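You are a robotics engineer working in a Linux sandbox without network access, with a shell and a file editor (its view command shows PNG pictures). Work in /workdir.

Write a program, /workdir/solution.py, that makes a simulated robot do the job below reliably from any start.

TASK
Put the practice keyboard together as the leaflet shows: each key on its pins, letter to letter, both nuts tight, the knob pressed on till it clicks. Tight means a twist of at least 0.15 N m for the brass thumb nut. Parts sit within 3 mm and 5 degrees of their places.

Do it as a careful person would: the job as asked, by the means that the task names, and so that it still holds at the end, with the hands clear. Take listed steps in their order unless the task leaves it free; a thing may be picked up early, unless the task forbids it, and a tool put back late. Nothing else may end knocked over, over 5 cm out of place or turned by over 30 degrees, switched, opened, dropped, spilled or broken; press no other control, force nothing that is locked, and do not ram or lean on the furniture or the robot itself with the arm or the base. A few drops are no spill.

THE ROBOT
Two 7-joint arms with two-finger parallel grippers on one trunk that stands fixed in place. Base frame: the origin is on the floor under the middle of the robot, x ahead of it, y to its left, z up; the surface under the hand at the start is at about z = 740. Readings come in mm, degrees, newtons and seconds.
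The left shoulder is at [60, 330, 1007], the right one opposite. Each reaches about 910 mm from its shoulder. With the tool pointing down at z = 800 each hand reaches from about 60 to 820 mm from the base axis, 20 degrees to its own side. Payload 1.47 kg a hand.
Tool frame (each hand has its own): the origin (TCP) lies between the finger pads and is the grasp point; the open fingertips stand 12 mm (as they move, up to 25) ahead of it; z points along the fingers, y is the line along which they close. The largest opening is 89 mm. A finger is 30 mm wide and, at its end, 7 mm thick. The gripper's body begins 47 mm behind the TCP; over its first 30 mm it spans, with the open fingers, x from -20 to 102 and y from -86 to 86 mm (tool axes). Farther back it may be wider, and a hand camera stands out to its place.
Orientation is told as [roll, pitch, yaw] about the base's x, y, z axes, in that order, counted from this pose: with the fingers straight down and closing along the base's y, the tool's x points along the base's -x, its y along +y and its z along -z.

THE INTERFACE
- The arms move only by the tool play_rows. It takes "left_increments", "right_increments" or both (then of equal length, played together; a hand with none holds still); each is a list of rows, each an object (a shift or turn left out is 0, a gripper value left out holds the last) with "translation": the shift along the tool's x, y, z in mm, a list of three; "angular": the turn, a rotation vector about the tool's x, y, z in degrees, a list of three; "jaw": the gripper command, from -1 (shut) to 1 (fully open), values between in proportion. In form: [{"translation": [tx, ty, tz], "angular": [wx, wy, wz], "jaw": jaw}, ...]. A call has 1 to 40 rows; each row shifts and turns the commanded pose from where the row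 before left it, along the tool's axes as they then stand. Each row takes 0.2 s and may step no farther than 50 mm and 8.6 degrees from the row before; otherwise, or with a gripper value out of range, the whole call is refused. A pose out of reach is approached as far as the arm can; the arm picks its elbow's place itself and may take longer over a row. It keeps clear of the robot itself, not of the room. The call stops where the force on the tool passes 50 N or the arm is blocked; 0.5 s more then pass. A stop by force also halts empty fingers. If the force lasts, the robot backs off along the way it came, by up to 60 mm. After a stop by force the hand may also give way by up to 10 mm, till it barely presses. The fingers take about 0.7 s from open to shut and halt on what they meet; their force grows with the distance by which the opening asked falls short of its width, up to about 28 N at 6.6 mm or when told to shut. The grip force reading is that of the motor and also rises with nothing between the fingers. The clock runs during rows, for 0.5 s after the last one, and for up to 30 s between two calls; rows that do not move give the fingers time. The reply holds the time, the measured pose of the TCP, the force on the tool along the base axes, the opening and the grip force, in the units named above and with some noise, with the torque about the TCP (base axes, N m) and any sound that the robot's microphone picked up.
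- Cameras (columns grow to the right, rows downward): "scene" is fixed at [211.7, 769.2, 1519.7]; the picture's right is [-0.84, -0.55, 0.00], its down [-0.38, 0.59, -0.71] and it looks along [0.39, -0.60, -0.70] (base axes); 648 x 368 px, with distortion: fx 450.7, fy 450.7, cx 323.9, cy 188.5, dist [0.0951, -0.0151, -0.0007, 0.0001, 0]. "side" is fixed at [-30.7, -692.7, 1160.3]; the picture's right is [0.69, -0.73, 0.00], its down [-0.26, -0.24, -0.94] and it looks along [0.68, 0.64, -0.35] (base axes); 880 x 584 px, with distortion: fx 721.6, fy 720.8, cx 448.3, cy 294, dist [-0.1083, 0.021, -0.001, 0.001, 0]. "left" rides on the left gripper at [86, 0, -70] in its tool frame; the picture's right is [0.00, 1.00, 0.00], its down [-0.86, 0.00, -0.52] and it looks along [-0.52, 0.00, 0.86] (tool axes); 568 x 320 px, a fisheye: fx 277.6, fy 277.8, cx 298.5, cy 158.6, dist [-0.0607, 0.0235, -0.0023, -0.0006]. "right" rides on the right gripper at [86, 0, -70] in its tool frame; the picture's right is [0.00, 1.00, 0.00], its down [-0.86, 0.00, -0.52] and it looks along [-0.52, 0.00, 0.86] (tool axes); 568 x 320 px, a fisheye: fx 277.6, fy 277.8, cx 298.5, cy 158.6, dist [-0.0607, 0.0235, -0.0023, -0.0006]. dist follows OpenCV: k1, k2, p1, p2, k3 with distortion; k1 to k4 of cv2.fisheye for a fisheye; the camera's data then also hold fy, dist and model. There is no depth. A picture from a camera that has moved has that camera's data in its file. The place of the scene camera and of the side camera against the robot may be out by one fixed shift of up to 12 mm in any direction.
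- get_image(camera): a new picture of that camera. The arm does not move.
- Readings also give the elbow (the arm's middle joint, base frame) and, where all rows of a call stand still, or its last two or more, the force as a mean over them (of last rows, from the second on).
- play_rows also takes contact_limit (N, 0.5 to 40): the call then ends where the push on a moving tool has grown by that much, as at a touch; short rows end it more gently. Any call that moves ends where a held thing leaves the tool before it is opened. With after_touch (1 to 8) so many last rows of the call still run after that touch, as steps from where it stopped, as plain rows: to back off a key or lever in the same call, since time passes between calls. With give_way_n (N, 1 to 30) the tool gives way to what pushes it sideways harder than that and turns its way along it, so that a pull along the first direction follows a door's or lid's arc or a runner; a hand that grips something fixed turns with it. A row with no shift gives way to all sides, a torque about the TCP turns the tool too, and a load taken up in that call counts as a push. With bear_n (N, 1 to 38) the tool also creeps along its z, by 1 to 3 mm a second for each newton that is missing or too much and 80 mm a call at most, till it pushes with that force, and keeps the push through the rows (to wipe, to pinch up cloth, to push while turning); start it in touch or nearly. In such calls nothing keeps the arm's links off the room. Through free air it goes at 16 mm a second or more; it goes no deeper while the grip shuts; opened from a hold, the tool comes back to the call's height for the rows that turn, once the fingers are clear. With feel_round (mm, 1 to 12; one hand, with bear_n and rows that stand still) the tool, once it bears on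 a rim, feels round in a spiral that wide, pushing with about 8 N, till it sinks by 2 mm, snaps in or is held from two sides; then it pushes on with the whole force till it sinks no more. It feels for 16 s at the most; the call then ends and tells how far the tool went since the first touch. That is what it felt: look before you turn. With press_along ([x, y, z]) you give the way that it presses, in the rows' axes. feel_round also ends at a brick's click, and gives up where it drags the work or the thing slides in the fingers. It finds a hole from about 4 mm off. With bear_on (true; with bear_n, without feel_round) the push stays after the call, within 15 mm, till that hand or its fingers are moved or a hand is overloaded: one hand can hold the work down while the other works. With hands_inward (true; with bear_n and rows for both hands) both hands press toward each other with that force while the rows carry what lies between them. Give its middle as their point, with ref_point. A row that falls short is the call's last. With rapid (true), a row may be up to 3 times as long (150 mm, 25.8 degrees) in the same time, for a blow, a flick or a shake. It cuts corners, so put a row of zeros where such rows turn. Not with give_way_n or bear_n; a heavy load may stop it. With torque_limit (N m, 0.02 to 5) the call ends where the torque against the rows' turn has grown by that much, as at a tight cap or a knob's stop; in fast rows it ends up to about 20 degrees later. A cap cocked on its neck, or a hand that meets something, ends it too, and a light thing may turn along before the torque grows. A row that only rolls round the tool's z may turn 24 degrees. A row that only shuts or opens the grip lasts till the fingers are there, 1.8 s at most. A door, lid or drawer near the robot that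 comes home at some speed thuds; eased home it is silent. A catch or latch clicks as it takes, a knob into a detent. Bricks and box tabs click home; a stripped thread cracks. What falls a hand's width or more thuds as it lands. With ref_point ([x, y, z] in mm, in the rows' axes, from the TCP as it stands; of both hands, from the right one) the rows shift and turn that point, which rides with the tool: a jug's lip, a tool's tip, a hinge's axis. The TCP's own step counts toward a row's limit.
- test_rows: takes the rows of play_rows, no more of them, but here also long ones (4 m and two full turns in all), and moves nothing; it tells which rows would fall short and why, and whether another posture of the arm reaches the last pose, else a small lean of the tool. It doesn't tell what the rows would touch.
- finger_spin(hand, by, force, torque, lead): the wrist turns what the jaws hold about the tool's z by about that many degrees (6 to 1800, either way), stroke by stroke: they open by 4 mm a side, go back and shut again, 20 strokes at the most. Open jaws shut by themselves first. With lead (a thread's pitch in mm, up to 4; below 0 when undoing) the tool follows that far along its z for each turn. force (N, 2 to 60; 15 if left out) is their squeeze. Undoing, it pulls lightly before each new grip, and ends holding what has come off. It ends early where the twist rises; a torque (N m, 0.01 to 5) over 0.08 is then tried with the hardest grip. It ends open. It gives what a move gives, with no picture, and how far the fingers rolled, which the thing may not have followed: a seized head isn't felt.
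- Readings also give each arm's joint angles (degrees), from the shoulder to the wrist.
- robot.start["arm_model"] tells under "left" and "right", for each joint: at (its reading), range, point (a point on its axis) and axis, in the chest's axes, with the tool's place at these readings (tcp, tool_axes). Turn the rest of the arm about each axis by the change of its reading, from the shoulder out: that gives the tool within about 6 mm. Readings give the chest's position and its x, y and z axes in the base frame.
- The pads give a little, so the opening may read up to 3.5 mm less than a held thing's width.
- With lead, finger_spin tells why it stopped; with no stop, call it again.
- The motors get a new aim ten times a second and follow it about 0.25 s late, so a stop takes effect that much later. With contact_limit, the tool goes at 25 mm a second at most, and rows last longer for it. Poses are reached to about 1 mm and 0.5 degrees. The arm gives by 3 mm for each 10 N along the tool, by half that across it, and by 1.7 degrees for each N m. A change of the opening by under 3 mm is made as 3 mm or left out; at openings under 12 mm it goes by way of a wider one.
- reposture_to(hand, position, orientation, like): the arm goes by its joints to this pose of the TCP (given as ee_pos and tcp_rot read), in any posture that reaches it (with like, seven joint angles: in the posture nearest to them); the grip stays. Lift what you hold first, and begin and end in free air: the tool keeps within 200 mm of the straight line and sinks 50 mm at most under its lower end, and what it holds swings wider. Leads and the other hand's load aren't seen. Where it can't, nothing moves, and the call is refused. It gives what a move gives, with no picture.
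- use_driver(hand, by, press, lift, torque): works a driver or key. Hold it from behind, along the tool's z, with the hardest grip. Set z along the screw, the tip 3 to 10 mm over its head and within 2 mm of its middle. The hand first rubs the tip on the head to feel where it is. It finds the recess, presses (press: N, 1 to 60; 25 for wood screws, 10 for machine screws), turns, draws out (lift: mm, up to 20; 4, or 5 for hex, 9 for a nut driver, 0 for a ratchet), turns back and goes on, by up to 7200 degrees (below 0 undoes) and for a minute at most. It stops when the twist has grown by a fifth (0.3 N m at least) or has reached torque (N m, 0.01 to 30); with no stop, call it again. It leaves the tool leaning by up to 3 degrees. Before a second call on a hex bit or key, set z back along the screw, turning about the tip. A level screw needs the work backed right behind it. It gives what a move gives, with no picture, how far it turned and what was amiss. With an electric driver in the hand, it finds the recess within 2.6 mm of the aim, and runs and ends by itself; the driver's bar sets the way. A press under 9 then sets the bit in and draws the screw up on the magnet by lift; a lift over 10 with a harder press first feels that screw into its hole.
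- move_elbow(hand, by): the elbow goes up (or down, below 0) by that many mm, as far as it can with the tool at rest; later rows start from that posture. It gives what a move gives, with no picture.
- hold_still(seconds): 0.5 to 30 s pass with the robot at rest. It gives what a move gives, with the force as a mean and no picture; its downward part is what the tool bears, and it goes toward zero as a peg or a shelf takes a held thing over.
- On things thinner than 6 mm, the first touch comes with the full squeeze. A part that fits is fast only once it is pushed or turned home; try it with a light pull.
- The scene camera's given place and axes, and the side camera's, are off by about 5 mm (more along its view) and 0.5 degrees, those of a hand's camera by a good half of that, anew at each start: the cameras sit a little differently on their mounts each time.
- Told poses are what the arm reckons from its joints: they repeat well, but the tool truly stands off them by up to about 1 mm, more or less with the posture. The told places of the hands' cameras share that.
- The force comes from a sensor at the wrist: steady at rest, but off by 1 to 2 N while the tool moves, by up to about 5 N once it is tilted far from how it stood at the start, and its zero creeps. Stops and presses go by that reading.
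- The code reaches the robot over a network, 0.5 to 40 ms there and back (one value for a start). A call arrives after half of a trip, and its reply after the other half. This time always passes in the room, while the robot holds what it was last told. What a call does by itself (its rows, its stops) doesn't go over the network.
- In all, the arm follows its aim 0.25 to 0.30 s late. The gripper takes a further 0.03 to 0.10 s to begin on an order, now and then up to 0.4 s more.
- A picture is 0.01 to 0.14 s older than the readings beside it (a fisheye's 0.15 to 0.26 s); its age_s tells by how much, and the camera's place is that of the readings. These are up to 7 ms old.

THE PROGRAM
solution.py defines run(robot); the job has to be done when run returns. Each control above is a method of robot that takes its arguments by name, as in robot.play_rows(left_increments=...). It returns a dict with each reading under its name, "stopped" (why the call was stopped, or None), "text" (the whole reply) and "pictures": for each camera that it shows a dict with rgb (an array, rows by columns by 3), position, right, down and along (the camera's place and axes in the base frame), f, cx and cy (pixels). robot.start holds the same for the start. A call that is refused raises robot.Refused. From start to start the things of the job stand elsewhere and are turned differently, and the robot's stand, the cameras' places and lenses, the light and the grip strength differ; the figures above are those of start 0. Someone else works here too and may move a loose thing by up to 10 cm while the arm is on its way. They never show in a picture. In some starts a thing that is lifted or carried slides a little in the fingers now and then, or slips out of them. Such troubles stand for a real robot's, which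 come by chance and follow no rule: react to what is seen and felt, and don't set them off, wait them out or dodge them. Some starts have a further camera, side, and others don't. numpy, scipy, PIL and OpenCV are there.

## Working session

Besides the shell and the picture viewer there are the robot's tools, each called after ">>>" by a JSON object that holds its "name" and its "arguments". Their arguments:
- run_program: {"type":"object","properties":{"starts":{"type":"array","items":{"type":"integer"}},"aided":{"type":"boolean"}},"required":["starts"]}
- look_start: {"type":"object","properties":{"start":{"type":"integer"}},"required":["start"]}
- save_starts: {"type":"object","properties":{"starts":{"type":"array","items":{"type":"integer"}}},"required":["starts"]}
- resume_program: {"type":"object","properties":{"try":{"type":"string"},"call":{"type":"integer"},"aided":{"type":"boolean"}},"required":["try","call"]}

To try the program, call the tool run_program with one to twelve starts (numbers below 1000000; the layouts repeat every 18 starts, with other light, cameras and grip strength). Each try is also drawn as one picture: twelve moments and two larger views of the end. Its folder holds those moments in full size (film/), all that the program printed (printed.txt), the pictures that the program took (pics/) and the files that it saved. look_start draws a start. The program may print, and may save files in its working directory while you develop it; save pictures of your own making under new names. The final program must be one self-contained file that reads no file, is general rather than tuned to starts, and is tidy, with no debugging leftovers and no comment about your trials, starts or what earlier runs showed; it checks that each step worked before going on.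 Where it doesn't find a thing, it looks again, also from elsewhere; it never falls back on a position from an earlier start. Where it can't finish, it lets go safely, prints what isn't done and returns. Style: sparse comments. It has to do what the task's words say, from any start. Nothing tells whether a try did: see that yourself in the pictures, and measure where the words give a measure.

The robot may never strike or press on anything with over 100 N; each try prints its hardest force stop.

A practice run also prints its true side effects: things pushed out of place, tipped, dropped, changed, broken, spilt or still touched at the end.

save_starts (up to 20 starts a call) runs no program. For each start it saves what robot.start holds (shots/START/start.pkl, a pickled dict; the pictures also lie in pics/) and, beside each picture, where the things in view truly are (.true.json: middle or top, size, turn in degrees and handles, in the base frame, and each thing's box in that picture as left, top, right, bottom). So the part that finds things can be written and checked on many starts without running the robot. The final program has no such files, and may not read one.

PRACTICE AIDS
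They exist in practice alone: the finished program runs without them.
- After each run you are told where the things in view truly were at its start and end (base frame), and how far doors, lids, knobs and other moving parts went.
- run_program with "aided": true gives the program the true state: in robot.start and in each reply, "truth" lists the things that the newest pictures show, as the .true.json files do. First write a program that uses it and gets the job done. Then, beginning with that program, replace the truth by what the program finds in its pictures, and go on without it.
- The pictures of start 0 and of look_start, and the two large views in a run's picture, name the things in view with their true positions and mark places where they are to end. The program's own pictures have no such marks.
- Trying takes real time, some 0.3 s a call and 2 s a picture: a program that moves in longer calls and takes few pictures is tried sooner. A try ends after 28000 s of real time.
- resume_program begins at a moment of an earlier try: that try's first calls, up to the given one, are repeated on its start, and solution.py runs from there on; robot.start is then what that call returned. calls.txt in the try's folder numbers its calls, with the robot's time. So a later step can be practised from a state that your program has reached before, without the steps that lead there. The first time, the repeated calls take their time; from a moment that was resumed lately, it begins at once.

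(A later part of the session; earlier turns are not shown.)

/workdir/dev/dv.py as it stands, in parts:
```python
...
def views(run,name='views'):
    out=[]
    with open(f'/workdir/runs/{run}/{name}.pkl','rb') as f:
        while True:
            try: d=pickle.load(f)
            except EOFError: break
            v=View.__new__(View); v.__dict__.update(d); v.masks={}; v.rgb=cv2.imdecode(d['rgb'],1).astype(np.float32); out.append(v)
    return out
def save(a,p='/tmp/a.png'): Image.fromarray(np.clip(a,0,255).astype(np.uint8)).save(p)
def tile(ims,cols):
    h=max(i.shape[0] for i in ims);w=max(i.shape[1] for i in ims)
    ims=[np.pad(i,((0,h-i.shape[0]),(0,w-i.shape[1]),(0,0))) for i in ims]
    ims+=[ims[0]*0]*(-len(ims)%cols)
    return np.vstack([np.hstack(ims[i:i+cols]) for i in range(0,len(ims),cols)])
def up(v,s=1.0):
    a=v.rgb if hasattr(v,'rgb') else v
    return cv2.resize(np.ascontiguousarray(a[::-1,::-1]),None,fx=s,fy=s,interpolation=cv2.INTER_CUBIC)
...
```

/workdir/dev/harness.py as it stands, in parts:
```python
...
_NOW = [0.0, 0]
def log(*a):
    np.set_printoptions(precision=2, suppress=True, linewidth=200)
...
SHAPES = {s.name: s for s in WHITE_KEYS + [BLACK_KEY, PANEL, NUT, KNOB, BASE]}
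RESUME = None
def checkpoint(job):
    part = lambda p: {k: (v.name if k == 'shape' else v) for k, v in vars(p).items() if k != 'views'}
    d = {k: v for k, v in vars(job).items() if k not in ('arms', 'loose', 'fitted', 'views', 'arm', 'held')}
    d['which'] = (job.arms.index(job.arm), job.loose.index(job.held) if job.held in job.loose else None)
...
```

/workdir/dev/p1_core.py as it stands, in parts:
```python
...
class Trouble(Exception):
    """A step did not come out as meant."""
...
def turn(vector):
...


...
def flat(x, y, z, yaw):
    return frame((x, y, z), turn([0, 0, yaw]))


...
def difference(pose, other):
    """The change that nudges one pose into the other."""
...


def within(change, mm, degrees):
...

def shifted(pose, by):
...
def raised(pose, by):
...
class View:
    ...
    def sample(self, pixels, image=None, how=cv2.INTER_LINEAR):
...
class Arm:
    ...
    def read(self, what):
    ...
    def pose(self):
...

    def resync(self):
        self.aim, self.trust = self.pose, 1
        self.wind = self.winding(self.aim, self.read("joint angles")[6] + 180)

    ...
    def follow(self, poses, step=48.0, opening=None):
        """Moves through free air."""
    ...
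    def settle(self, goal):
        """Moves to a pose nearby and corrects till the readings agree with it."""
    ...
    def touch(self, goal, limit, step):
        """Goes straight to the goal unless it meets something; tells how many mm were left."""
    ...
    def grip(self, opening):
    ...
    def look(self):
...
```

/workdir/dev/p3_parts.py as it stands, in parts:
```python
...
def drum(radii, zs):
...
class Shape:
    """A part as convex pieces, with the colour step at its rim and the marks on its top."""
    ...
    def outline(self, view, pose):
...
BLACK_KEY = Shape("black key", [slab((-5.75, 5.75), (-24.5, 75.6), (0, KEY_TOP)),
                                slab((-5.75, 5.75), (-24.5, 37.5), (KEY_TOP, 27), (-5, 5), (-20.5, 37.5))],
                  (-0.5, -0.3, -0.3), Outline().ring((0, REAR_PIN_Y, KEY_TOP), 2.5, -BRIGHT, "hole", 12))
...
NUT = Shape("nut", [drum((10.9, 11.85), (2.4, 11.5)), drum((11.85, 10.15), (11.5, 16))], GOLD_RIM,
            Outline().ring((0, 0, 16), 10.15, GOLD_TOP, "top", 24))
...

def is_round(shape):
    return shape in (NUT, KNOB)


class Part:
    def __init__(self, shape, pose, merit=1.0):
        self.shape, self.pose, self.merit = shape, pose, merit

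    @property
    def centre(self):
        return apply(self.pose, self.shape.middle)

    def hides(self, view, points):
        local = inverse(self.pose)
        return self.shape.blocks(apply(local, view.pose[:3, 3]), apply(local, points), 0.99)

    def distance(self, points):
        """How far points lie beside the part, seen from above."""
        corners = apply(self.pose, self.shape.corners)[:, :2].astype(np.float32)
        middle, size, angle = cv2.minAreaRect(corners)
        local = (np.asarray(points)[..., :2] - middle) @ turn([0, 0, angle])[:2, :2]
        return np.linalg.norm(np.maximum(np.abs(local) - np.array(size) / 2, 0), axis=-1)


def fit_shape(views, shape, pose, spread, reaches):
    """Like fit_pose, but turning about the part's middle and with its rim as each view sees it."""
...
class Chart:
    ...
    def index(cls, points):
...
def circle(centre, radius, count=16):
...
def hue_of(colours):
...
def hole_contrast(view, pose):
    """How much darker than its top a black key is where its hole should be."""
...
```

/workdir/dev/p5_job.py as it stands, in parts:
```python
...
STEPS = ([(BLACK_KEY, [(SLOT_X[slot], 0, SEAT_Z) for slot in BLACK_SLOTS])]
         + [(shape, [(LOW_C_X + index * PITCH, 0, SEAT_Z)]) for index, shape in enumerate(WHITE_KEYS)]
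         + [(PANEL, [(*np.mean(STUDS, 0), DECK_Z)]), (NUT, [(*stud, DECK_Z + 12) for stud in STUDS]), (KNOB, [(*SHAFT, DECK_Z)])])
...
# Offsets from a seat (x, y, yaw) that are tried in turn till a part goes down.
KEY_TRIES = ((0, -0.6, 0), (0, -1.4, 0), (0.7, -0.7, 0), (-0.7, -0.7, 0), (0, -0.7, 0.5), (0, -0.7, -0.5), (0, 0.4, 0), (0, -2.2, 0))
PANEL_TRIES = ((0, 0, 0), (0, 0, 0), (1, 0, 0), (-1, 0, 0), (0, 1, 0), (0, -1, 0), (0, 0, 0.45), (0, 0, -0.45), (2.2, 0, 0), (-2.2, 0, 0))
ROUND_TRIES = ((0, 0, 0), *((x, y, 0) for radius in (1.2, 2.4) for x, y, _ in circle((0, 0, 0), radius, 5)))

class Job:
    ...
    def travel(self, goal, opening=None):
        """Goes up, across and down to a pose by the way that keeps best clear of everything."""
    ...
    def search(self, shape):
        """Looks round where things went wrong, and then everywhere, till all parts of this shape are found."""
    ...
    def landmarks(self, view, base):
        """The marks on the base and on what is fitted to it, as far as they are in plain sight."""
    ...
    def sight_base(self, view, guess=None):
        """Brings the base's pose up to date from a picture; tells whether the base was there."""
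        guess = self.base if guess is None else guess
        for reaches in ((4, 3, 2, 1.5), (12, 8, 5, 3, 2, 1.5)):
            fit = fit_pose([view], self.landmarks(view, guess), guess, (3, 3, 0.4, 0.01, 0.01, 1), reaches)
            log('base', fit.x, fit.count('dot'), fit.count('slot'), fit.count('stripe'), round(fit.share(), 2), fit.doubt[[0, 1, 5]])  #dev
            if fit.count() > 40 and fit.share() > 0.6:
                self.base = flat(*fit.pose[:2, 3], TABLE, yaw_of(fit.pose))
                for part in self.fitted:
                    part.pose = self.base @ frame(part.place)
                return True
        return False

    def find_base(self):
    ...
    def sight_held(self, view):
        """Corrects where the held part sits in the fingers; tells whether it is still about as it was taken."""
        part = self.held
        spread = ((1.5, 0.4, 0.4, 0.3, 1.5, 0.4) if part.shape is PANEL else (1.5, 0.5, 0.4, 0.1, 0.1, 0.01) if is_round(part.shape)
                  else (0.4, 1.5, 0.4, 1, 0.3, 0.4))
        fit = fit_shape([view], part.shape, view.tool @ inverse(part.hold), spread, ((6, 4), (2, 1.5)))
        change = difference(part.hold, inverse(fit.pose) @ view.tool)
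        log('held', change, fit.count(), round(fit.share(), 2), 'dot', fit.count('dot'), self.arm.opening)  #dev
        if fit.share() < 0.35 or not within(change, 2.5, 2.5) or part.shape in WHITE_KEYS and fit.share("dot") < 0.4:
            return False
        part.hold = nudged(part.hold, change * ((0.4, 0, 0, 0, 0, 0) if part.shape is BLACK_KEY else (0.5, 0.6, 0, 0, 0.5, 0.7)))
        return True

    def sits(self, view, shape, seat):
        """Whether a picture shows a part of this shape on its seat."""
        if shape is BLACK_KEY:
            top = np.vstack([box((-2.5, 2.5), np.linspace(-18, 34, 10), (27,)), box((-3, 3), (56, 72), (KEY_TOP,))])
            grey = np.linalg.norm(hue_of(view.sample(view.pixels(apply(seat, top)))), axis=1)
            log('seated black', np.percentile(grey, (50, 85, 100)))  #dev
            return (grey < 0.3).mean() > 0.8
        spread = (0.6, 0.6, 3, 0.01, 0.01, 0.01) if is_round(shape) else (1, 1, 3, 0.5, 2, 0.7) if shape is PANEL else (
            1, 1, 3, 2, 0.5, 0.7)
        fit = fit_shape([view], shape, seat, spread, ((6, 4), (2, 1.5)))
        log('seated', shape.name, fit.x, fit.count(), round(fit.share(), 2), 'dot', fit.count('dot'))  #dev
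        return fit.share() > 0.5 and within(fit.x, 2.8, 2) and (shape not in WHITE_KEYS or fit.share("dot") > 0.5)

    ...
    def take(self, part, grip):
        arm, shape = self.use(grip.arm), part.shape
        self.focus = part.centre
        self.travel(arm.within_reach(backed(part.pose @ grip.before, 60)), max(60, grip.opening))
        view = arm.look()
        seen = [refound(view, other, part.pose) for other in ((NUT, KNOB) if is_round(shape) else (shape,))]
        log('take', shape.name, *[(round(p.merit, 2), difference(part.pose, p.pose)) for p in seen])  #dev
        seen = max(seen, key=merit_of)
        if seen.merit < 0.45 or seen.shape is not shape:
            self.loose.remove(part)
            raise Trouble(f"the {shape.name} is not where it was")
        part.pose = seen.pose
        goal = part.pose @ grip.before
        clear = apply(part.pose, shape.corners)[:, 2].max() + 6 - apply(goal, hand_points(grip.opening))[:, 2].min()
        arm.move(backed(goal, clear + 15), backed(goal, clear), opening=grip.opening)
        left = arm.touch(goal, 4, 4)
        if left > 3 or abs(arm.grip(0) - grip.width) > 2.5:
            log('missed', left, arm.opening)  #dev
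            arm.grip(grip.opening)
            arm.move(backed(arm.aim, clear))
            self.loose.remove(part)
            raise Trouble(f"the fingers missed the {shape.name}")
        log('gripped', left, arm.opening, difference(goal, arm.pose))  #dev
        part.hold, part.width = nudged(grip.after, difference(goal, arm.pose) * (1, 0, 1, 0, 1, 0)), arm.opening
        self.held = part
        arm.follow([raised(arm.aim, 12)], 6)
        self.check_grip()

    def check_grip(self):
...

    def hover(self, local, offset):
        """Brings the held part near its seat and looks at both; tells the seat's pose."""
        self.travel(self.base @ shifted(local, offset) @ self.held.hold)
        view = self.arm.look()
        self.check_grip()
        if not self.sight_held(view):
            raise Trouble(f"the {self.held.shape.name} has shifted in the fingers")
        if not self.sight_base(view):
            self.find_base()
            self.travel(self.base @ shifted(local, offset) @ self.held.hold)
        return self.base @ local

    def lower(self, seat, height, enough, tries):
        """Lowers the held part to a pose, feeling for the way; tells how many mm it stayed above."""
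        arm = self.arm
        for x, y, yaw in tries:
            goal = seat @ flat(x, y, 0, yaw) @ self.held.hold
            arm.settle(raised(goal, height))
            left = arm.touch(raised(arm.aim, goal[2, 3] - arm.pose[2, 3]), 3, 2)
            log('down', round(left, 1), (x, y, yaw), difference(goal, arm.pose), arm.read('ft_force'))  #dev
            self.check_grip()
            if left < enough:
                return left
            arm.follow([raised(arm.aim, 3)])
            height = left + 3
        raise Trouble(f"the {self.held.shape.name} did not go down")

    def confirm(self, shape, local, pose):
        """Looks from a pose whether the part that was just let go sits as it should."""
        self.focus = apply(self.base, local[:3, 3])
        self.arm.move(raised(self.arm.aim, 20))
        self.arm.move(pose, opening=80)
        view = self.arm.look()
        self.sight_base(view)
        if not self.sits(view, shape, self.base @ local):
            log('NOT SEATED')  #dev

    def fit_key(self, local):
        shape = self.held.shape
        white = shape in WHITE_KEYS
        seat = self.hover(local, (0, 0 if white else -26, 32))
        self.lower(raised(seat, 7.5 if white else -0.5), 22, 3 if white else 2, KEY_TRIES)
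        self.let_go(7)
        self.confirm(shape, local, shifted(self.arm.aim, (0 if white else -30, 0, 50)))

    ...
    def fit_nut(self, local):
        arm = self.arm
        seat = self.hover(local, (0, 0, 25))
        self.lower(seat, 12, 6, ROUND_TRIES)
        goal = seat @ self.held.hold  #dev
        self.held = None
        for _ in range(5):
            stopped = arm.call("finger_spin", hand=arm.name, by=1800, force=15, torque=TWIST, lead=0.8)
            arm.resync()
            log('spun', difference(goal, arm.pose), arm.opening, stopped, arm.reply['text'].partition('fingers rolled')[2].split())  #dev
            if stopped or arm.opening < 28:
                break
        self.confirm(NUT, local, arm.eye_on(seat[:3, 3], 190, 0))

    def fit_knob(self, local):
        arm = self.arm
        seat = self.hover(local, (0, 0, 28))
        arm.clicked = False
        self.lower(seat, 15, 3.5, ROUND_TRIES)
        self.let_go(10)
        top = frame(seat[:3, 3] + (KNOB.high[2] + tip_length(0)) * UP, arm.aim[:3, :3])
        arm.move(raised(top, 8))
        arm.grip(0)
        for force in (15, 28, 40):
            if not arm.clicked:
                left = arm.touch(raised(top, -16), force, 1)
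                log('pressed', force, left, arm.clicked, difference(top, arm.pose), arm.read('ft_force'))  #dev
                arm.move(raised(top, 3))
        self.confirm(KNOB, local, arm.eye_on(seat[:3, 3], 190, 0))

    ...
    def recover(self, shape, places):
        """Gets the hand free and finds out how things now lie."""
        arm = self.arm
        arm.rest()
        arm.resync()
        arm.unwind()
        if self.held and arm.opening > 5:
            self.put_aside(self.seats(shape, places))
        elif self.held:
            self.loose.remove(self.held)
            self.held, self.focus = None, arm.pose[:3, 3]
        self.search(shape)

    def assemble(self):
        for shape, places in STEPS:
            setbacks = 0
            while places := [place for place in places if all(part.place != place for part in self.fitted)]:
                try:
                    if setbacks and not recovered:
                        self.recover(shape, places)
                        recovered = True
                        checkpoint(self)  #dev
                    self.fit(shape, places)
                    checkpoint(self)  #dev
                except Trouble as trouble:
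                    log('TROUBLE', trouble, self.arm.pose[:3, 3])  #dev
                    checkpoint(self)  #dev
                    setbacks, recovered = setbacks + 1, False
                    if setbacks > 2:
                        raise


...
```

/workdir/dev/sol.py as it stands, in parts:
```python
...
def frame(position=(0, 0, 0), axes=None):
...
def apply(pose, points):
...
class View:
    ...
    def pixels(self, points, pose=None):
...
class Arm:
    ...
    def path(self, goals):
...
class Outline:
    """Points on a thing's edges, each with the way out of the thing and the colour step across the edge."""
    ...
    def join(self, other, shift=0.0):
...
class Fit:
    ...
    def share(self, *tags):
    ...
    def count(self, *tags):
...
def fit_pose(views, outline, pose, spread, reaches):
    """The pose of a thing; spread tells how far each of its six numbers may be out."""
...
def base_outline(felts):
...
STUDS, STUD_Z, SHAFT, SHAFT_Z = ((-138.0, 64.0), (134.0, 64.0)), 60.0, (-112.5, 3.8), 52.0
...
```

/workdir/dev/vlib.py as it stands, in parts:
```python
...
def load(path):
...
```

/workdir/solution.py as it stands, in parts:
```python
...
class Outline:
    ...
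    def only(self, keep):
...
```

```bash
cd /workdir/dev; cat > /tmp/z.py <<'E'
import sys,re,gzip; sys.path.insert(0,'/workdir/dev')
from dv import *
V=views('011_start2')
b468=pickle.load(gzip.open('/workdir/runs/011_start2/state_468.pkl'))['base']
b488=pickle.load(gzip.open('/workdir/runs/011_start2/state_488.pkl'))['base']
b585=pickle.load(gzip.open('/workdir/runs/011_start2/state_585.pkl'))['base']
b520=pickle.load(gzip.open('/workdir/runs/011_start2/state_520.pkl'))['base']
ims=[]
for i,base,k in ((65,b468,0),(65,b468,1),(67,b468,1),(71,b520,0),(72,b520,0),(74,b585,0),(78,b585,0),(82,b585,0)):
    v=V[i]
    # reference base from dots+slots only
    f=fit_pose([v],base_outline(False).join(Outline()),base,(3,3,.1,.01,.01,1),(4,3,2,1.5))
    ref=f.pose if f.count()>40 else base
    STUD=Shape('stud',[drum((2.9,2.9),(0,8.5))],(0.8,0.3,-0.3))
    seat=ref@frame((*STUDS[k],51.5))
    g=fit_shape([v],STUD,seat,(3,3,.01,.01,.01,.01),((8,5),(3,2,1.5)))
    print(i,k,f.count(),f.x,'stud',g.x[:2],g.count(),round(g.share(),2),g.doubt[:2])
    o=STUD.outline(v,g.pose); px=v.pixels(apply(g.pose,o.points)); c=px.mean(0).astype(int); S=12
    x0,y0=c-16
    a=np.ascontiguousarray(cv2.resize(v.rgb[y0:y0+32,x0:x0+32],None,fx=S,fy=S,interpolation=cv2.INTER_CUBIC))
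    for p in px: cv2.circle(a,tuple(np.round((p-(x0,y0)+.5)*S).astype(int)),2,(0,255,0),-1)
    ims.append(a[::-1,::-1])
save(tile(ims,4))
E
python3 /tmp/z.py
```

```text
65 0 198 [ 0.13 -0.07  0.1  -0.   -0.   -0.06] stud [-0.    1.07] 26 0.81 [0.19 0.22]
65 1 198 [ 0.13 -0.07  0.1  -0.   -0.   -0.06] stud [0.54 0.5 ] 27 0.84 [0.18 0.17]
67 1 0 [0. 0. 0. 0. 0. 0.] stud [ 0.92 -1.98] 24 0.8 [0.07 0.09]
71 0 107 [ 0.86  0.02  0.03 -0.    0.    0.01] stud [-0.46  0.96] 27 0.84 [0.08 0.12]
72 0 14 [-0.02 -0.27  0.    0.    0.   -0.06] stud [ 0.61 -0.15] 23 0.68 [0.09 0.11]
74 0 180 [ 0.78 -0.08  0.15 -0.   -0.   -0.09] stud [-0.6  1.3] 29 0.85 [0.09 0.13]
78 0 70 [-0.01 -0.4   0.07 -0.    0.   -0.02] stud [-0.12  0.54] 26 0.81 [0.13 0.17]
82 0 181 [ 0.41 -0.07  0.13 -0.   -0.   -0.05] stud [-0.19  1.07] 28 0.82 [0.12 0.14]
```

View /tmp/a.png

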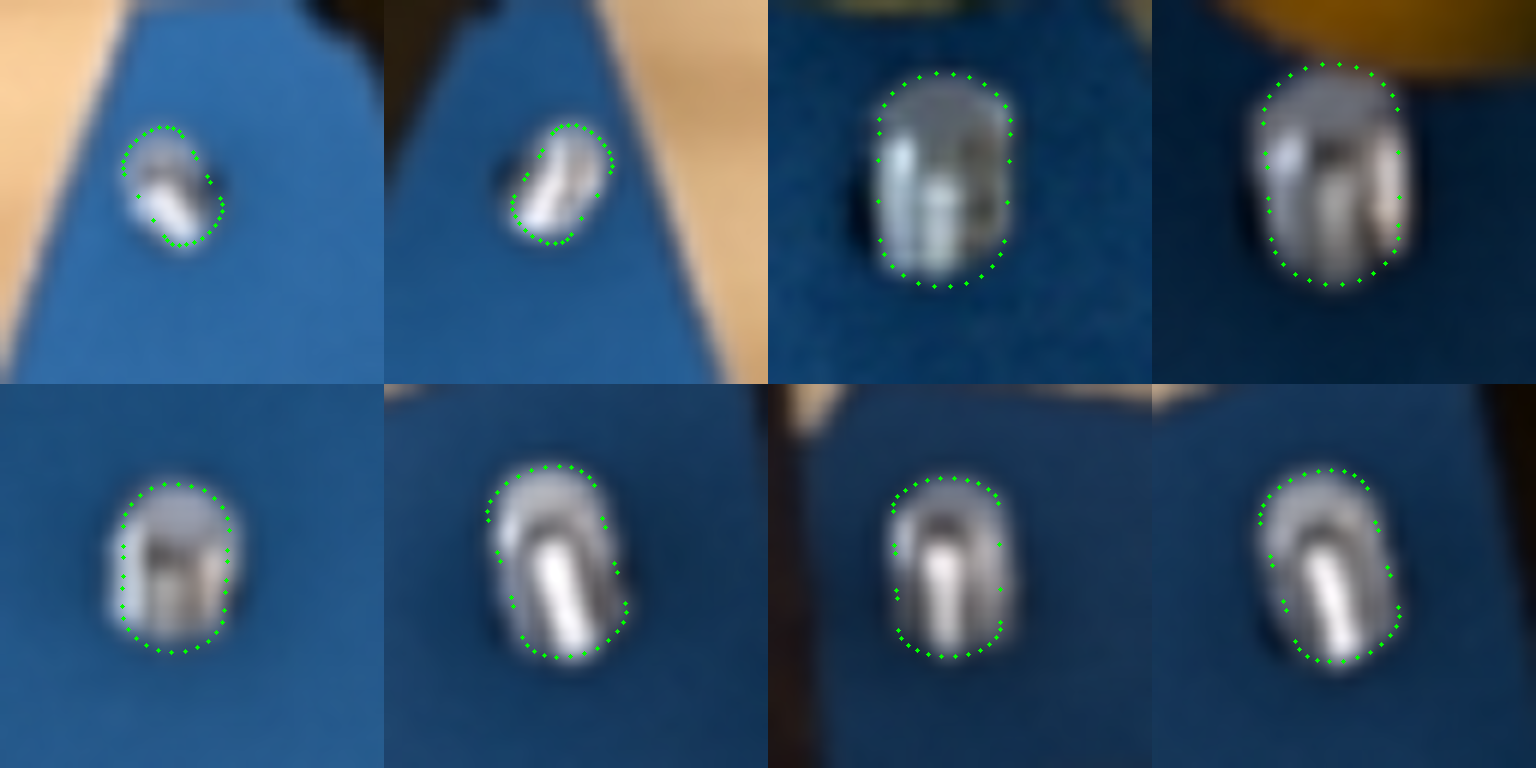

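```bash
cd /workdir/dev; cat > /tmp/z.py <<'E'
import sys,re,gzip; sys.path.insert(0,'/workdir/dev')
from dv import *
V=views('011_start2')
save(tile([up(V[63],1.6),up(V[64],1.6),up(V[62],1.6),up(V[65],1.6)],2))
E
python3 /tmp/z.py; grep -n "" ../runs/011_start2/mycalls.txt | sed -n 447,466p | cut -c1-250; for r in 008_start0 009_start30 010_start7; do echo $r; grep -A25 "plan top" ../runs/$r/log.txt | grep "down\|held\|base\|seated" | cut -c1-200| head -14; done
```

```text
447:447 716.4 get_image {'camera': 'left'}  taken
448:448 717.2 play_rows {'left_increments': 1} [637.4, 99.6, 835.8] [0.0, 0.2, -90.7] [0.2, -0.3, -0.9] [-0.02, 0.02, 0.0] 49.9 27.7 [43.5, 40.7, -28.7, 86.1, 21.3, 58.8, 98.7] [241.3, 193.2, 1198.9] 
449:449 718.0 play_rows {'left_increments': 1} [637.2, 100.1, 830.0] [0.0, 0.2, -90.7] [0.4, 0.0, -0.4] [-0.05, 0.06, 0.01] 49.9 27.8 [43.4, 41.1, -28.6, 86.5, 21.5, 58.0, 98.6] [241.9, 191.8, 1197.0] 
450:450 718.8 play_rows {'left_increments': 1} [637.6, 100.9, 829.6] [0.0, 0.1, -91.1] [0.2, -0.4, -0.3] [-0.01, 0.05, 0.0] 49.9 28.2 [43.2, 41.1, -28.4, 86.6, 21.5, 57.9, 98.0] [242.9, 192.8, 1196.9] 
451:451 719.5 play_rows {'left_increments': 1} [637.7, 100.6, 828.8] [0.0, 0.2, -91.2] [0.2, -0.2, -0.2] [-0.02, 0.05, 0.0] 49.9 27.9 [43.2, 41.2, -28.4, 86.5, 21.5, 57.9, 98.0] [242.9, 192.0, 1197.0] 
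452:452 720.3 play_rows {'left_increments': 1} [637.6, 100.6, 829.1] [0.0, 0.1, -90.7] [0.2, -0.1, -0.5] [-0.04, 0.04, 0.0] 49.9 28.1 [43.3, 41.2, -28.5, 86.5, 21.6, 57.9, 98.4] [242.9, 192.0, 1197.0] 
453:453 722.0 play_rows {'left_increments': 8, 'contact_limit': 3} [637.3, 100.1, 821.9] [0.0, 0.1, -90.6] [0.5, -0.2, -0.7] [-0.08, 0.02, 0.01] 49.9 27.8 [43.1, 41.7, -28.2, 86.8, 21.9, 57.0, 98.4] [244.0, 191.0, 1194.8] stopped in row 6 (left hand)
454:454 722.8 play_rows {'left_increments': 1} [637.2, 100.3, 824.6] [0.0, 0.1, -90.7] [0.8, 0.0, -1.0] [-0.08, 0.1, 0.0] 49.9 27.5 [43.2, 41.5, -28.2, 86.7, 21.8, 57.3, 98.4] [244.1, 191.9, 1196.1] 
455:455 723.5 play_rows {'left_increments': 1} [637.2, 100.3, 824.5] [0.0, 0.1, -90.7] [0.7, 0.0, -0.9] [-0.07, 0.1, 0.0] 49.9 27.6 [43.2, 41.5, -28.2, 86.7, 21.8, 57.3, 98.4] [244.1, 191.9, 1196.1] 
456:456 724.3 play_rows {'left_increments': 1} [637.5, 100.3, 825.2] [0.0, -0.1, -91.1] [0.1, -1.8, -0.4] [-0.05, 0.08, 0.07] 49.9 28.0 [43.0, 41.4, -28.1, 86.7, 21.8, 57.4, 98.0] [244.1, 191.9, 1196.1] 
457:457 725.1 play_rows {'left_increments': 1} [638.1, 100.5, 825.8] [-0.3, 0.2, -91.1] [0.2, -1.3, 1.2] [-0.23, 0.08, -0.03] 49.9 28.0 [42.9, 41.7, -28.1, 86.1, 21.6, 58.1, 98.0] [245.0, 191.9, 1195.0] 
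458:458 725.8 play_rows {'left_increments': 1} [637.3, 100.1, 825.2] [0.0, 0.2, -90.7] [0.0, -1.7, 1.0] [-0.3, 0.05, -0.02] 49.9 27.8 [43.2, 41.4, -28.3, 86.7, 21.6, 57.4, 98.5] [243.9, 192.0, 1195.9] 
459:459 727.0 play_rows {'left_increments': 6, 'contact_limit': 3} [637.4, 99.9, 824.3] [0.0, 0.4, -90.6] [0.9, -3.5, -0.9] [-0.01, 0.01, 0.02] 49.9 27.6 [43.3, 41.6, -28.3, 86.6, 21.5, 57.4, 98.8] [243.9, 191.1, 1195.1] stopped in row 3 (left hand):
460:460 727.9 play_rows {'left_increments': 1} [636.4, 101.3, 827.8] [0.0, 0.6, -90.6] [0.3, -0.2, -0.5] [-0.03, 0.04, 0.0] 49.9 27.6 [43.5, 41.1, -28.5, 86.9, 21.2, 57.7, 98.8] [242.0, 192.0, 1197.1] 
461:461 728.7 play_rows {'left_increments': 1} [637.3, 99.2, 828.8] [-0.1, 0.2, -91.0] [0.1, -0.2, -0.9] [-0.04, 0.03, 0.01] 49.9 27.4 [43.1, 41.3, -28.2, 86.2, 21.4, 58.1, 98.4] [243.1, 192.0, 1197.0] 
462:462 729.4 play_rows {'left_increments': 1} [637.6, 99.7, 828.2] [-0.1, 0.2, -91.0] [0.4, 0.1, -0.4] [-0.07, 0.07, 0.0] 49.9 27.8 [43.2, 41.3, -28.2, 86.4, 21.4, 57.9, 98.4] [243.1, 192.0, 1197.0] 
463:463 731.6 play_rows {'left_increments': 8, 'contact_limit': 3} [637.9, 99.9, 812.8] [-0.1, 0.2, -90.8] [0.3, 0.1, 0.0] [-0.07, 0.05, 0.01] 49.9 28.3 [42.8, 42.6, -27.7, 86.8, 22.0, 56.2, 98.2] [247.1, 190.0, 1191.0] 
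464:464 732.6 play_rows {'left_increments': 1} [638.0, 99.9, 812.9] [0.0, 0.2, -90.9] [0.3, 0.0, 0.8] [-0.01, 0.05, 0.0] 59.2 0.1 [42.8, 42.6, -27.7, 86.9, 22.0, 56.2, 98.1] [247.1, 190.0, 1191.0] 
465:465 733.3 play_rows {'left_increments': 1} [637.4, 100.1, 832.4] [-0.1, 0.2, -90.9] [-0.1, -0.1, 0.5] [0.01, -0.01, 0.0] 59.2 0.1 [43.1, 40.9, -28.2, 86.3, 21.1, 58.3, 98.6] [243.0, 192.9, 1198.1] 
466:466 741.9 play_rows {'left_increments': 40} [563.0, 139.2, 909.2] [-0.1, 5.1, -0.1] [0.3, -0.3, 0.8] [0.04, 0.03, -0.01] 80.3 0.1 [5.7, 20.2, 16.4, 100.5, -4.0, 64.8, -156.8] [206.0, 299.9, 1264.9] 
008_start0
009_start30
010_start7
[60 90] held [-0.    0.38  0.11  0.16 -0.02  0.05] 125 0.89 [1.5  0.03 0.15 0.26 0.14 0.03]
[75 114] held [2.29 0.37 0.03 0.1  0.19 0.25] 149 0.95 [0.47 0.02 0.07 0.25 0.08 0.02]
[80 120] held [-0.01  0.24 -0.05  0.14  0.69  0.21] 96 0.6 [1.5  0.04 0.16 0.27 0.11 0.03]
[80 120] base [ 0.42  0.07 -0.18  0.    0.    0.04] 86 0 0.68
[86 126] down 0.0 [-0.59 -0.    0.05  0.01 -0.12  0.09] [ 0.4 -0.2 -0.5] [-0.02  0.07  0.  ]
[88 128] held [ 1.91  0.17 -0.39  0.12 -0.58  0.16] 134 0.85 [0.55 0.02 0.07 0.23 0.1  0.03]
[93 139] base [ 0.03  0.08  0.12 -0.01 -0.01  0.08] 78 70 1.0
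[93 139] seated [ 2.25  1.   -0.28 -1.74  0.35  0.57] 232 0.72 [0.38 0.11 0.13 0.17 0.19 0.16]
```

View /tmp/a.png

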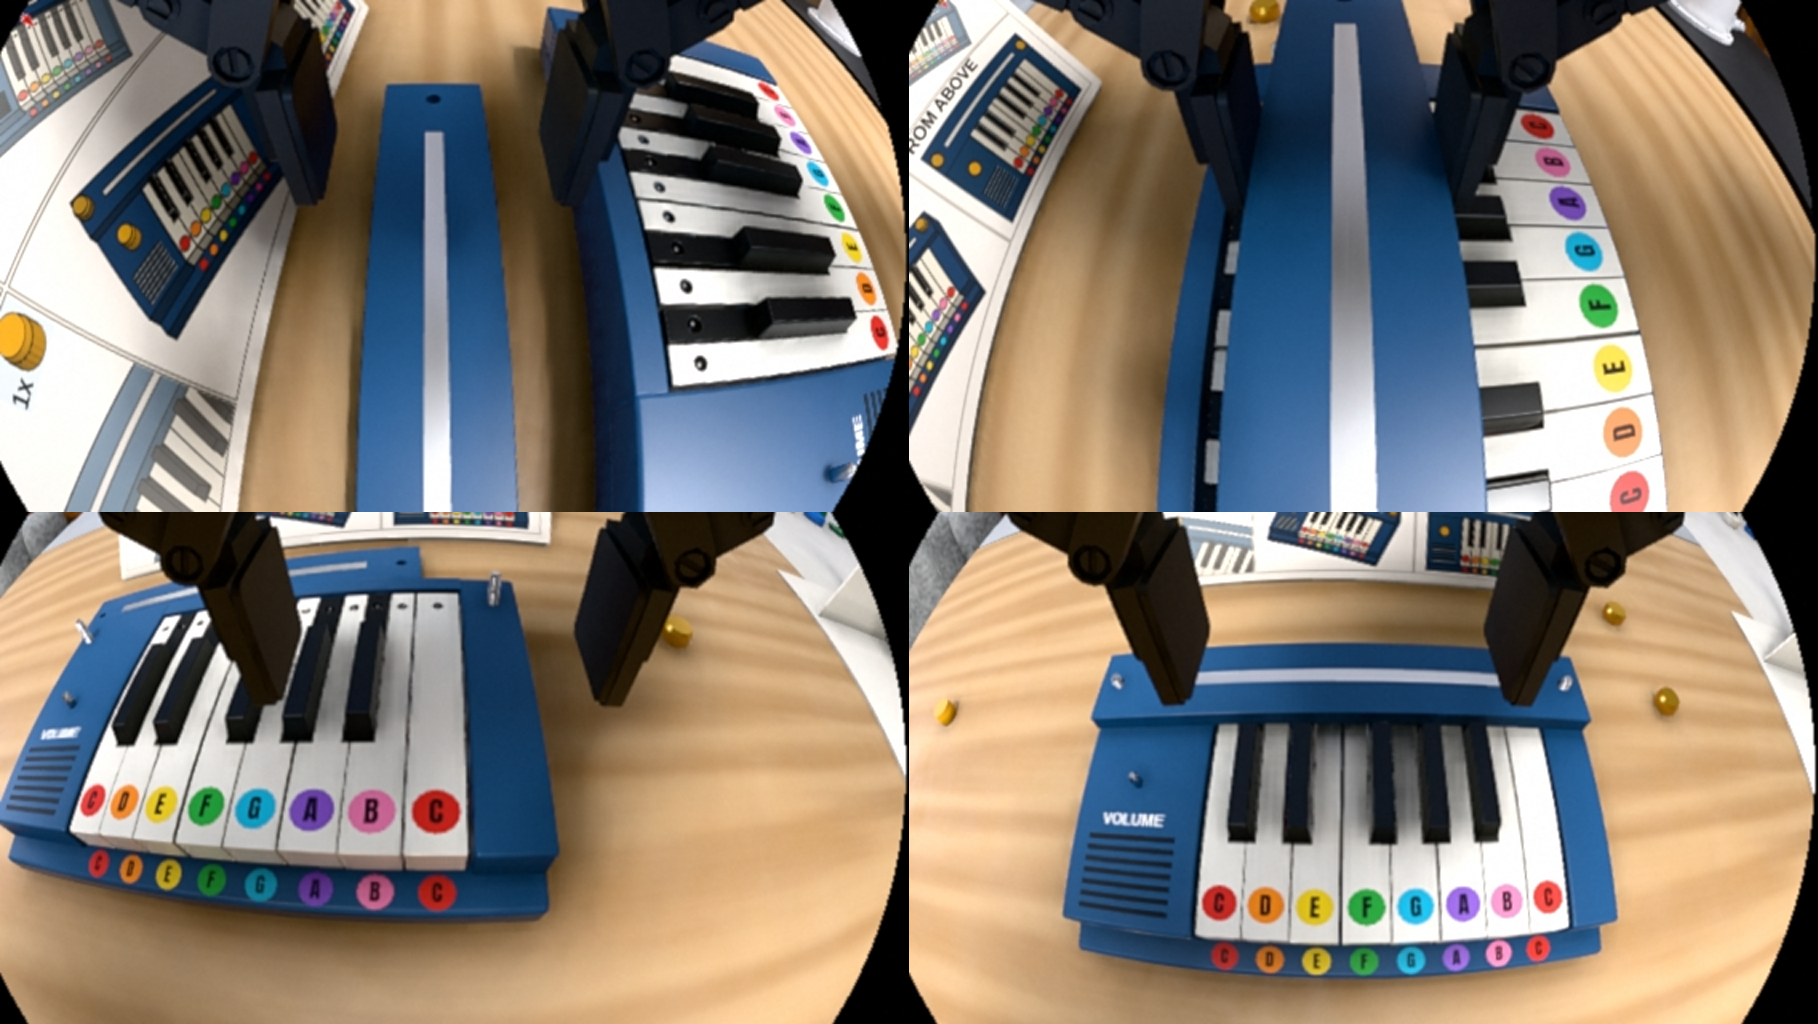

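```bash
cd /workdir/dev; python3 - <<'E'
s=open('p5_job.py').read()
def rep(a,b):
    global s
    assert s.count(a)==1,(s.count(a),a)
    s=s.replace(a,b)
rep('''KEY_TRIES = ((0, -0.6, 0), (0, -1.4, 0), (0.7, -0.7, 0), (-0.7, -0.7, 0), (0, -0.7, 0.5), (0, -0.7, -0.5), (0, 0.4, 0), (0, -2.2, 0))
PANEL_TRIES = ((0, 0, 0), (0, 0, 0), (1, 0, 0), (-1, 0, 0), (0, 1, 0), (0, -1, 0), (0, 0, 0.45), (0, 0, -0.45), (2.2, 0, 0), (-2.2, 0, 0))
''','''KEY_TRIES = ((0, -0.25, 0), (0, -0.9, 0), (0.8, -0.3, 0), (-0.8, -0.3, 0), (0, 0.6, 0), (0, -0.3, 0.7), (0, -0.3, -0.7), (0, -1.8, 0))
PANEL_TRIES = ((0, 0, 0), (1.1, 0, 0), (-1.1, 0, 0), (0, 1, 0), (0, -1, 0), (0, 0, 0.45), (0, 0, -0.45), (2.3, 0, 0), (-2.3, 0, 0))
''')
rep("for radius in (1.2, 2.4) for x, y, _ in circle((0, 0, 0), radius, 5)))","for radius in (1.6, 3.2) for x, y, _ in circle((0, 0, 0), radius, 5)))")
rep('''        for reaches in ((4, 3, 2, 1.5), (12, 8, 5, 3, 2, 1.5)):
            fit = fit_pose([view], self.landmarks(view, guess), guess, (3, 3, 0.4, 0.01, 0.01, 1), reaches)
''','''        marks = self.landmarks(view, guess)
        choices = [(marks.only(marks.tags != "stripe"), 0.4)] + [(marks, 0.001)] * ("stripe" in marks.tags)
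        for (marks, lift), reaches in itertools.product(choices, ((4, 3, 2, 1.5), (12, 8, 5, 3, 2, 1.5))):
            fit = fit_pose([view], marks, guess, (3, 3, lift, 0.01, 0.01, 1), reaches)
''')
rep("if fit.count() > 40 and fit.share() > 0.6:","if fit.count() > 40 and fit.share() > 0.6 and fit.doubt[5] < 0.1:")
rep("else (0.4, 1.5, 0.4, 1, 0.3, 0.4))","else (0.4, 1.5, 0.4, 0.2 if part.shape is BLACK_KEY else 1, 0.3, 0.4))")
rep('''            grey = np.linalg.norm(hue_of(view.sample(view.pixels(apply(seat, top)))), axis=1)
            log('seated black', np.percentile(grey, (50, 85, 100)))  #dev
''','''            grey = np.linalg.norm(hue_of(view.sample(view.pixels(apply(seat, top)))), axis=1)
            log('seated black', np.percentile(grey, (50, 85, 100)), hole_contrast(view, seat))  #dev
''')
rep('''        part.pose = seen.pose
        goal''','''        moved, part.pose = difference(part.pose @ grip.before, seen.pose @ grip.before), seen.pose
        if not within(moved, 25, 15):
            self.focus = None
            raise Trouble(f"the {shape.name} lies another way")
        goal''')
a=s.index('    def hover(');b=s.index('    def confirm(')
s=s[:a]+'''    def hover(self, local, offset):
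        """Brings the held part near its seat and looks at both; tells the seat's pose."""
        for _ in range(2):
            self.travel(self.base @ shifted(local, offset) @ self.held.hold)
            view = self.arm.look()
            self.check_grip()
            if not self.sight_held(view):
                raise Trouble(f"the {self.held.shape.name} has shifted in the fingers")
            if self.sight_base(view):
                break
            self.find_base()
        else:
            self.travel(self.base @ shifted(local, offset) @ self.held.hold)
            return self.base @ local
        if self.held.shape is NUT:
            fit = fit_shape([view], STUD, self.base @ local, (3, 3, 0.01, 0.01, 0.01, 0.01), ((8, 5), (3, 2, 1.5)))
            log('stud', fit.x[:2], fit.count(), fit.share())  #dev
            if fit.share() > 0.55:
                return fit.pose
        return self.base @ local

    def lower(self, seat, height, enough, tries):
        """Lowers the held part to a pose; where it is stopped, it follows the sideways push or tries the next offset."""
        arm, calm = self.arm, self.arm.load
        for x, y, yaw in tries:
            goal = seat @ flat(x, y, 0, yaw) @ self.held.hold
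            for _ in range(3):
                arm.settle(raised(goal, height))
                stopped = arm.touch(raised(arm.aim, goal[2, 3] - arm.pose[2, 3]), 3, 2)
                left, load = arm.pose[2, 3] - goal[2, 3], arm.load - calm
                log('down', round(left, 1), np.array((x, y, yaw)), difference(goal, arm.pose), load)  #dev
                self.check_grip()
                if not stopped or left < enough:
                    return
                arm.follow([raised(arm.aim, 3)])
                height, push = left + 3, np.linalg.norm(load[:2])
                if push < 1.5:
                    break
                goal = frame(goal[:3, 3] + (*(0.7 * load[:2] / push), 0), turn([0, 0, np.clip(load[5], -0.3, 0.3)]) @ goal[:3, :3])
        raise Trouble(f"the {self.held.shape.name} did not go down")

'''+s[b:]
rep("22, 3 if white else 2, KEY_TRIES)","22, 2.5 if white else 4, KEY_TRIES)")
rep("self.lower(seat, 12, 6, ROUND_TRIES)","self.lower(seat, 12, 6.3, ROUND_TRIES)")
rep("self.lower(seat, 15, 3.5, ROUND_TRIES)","self.lower(seat, 15, 5.5, ROUND_TRIES)")
rep('''        self.search(shape)

    def assemble''','''        self.search(shape)

    def assemble''')
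rep('''        for shape, places in STEPS:
            setbacks = 0
''','''        for shape, places in STEPS:
            if skipped(self, shape): continue  #dev
            setbacks = 0
''')
rep('''                    self.fit(shape, places)
''','''                    if _NOW[0] > LIMIT: return  #dev
                    self.fit(shape, places)
''')
open('p5_job.py','w').write(s)
s=open('p3_parts.py').read()
rep('''

def is_round''','''STUD = Shape("stud", [drum((3.1, 3.1), (0, 8.5))], (0.8, 0.3, -0.3))


def is_round''')
open('p3_parts.py','w').write(s)
s=open('p1_core.py').read()
rep('''    def resync(self):''','''    @property
    def load(self):
        return np.r_[self.read("ft_force"), self.read("moment")]

    def resync(self):''')
open('p1_core.py','w').write(s)
s=open('harness.py').read()
rep("RESUME = None\n","""RESUME = None
LIMIT, SKIP = 1e9, ()
def skipped(job, shape): return shape.name in SKIP
""")
open('harness.py','w').write(s)
E
cat > mk.sh <<'E'
# usage: sh mk.sh ['python line to append']
cd /workdir/dev; cat p[0-9]*.py harness.py > ../solution.py
[ -n "$1" ] && echo "$1" >> ../solution.py
python3 -m py_compile ../solution.py; python3 -m pyflakes ../solution.py 2>/dev/null | head
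E
sh mk.sh 'LIMIT = 330'; tail -3 ../solution.py
```

```text
    finally:
        log('real', _tm.time() - t, 'cpu', _tm.process_time())
LIMIT = 330
```

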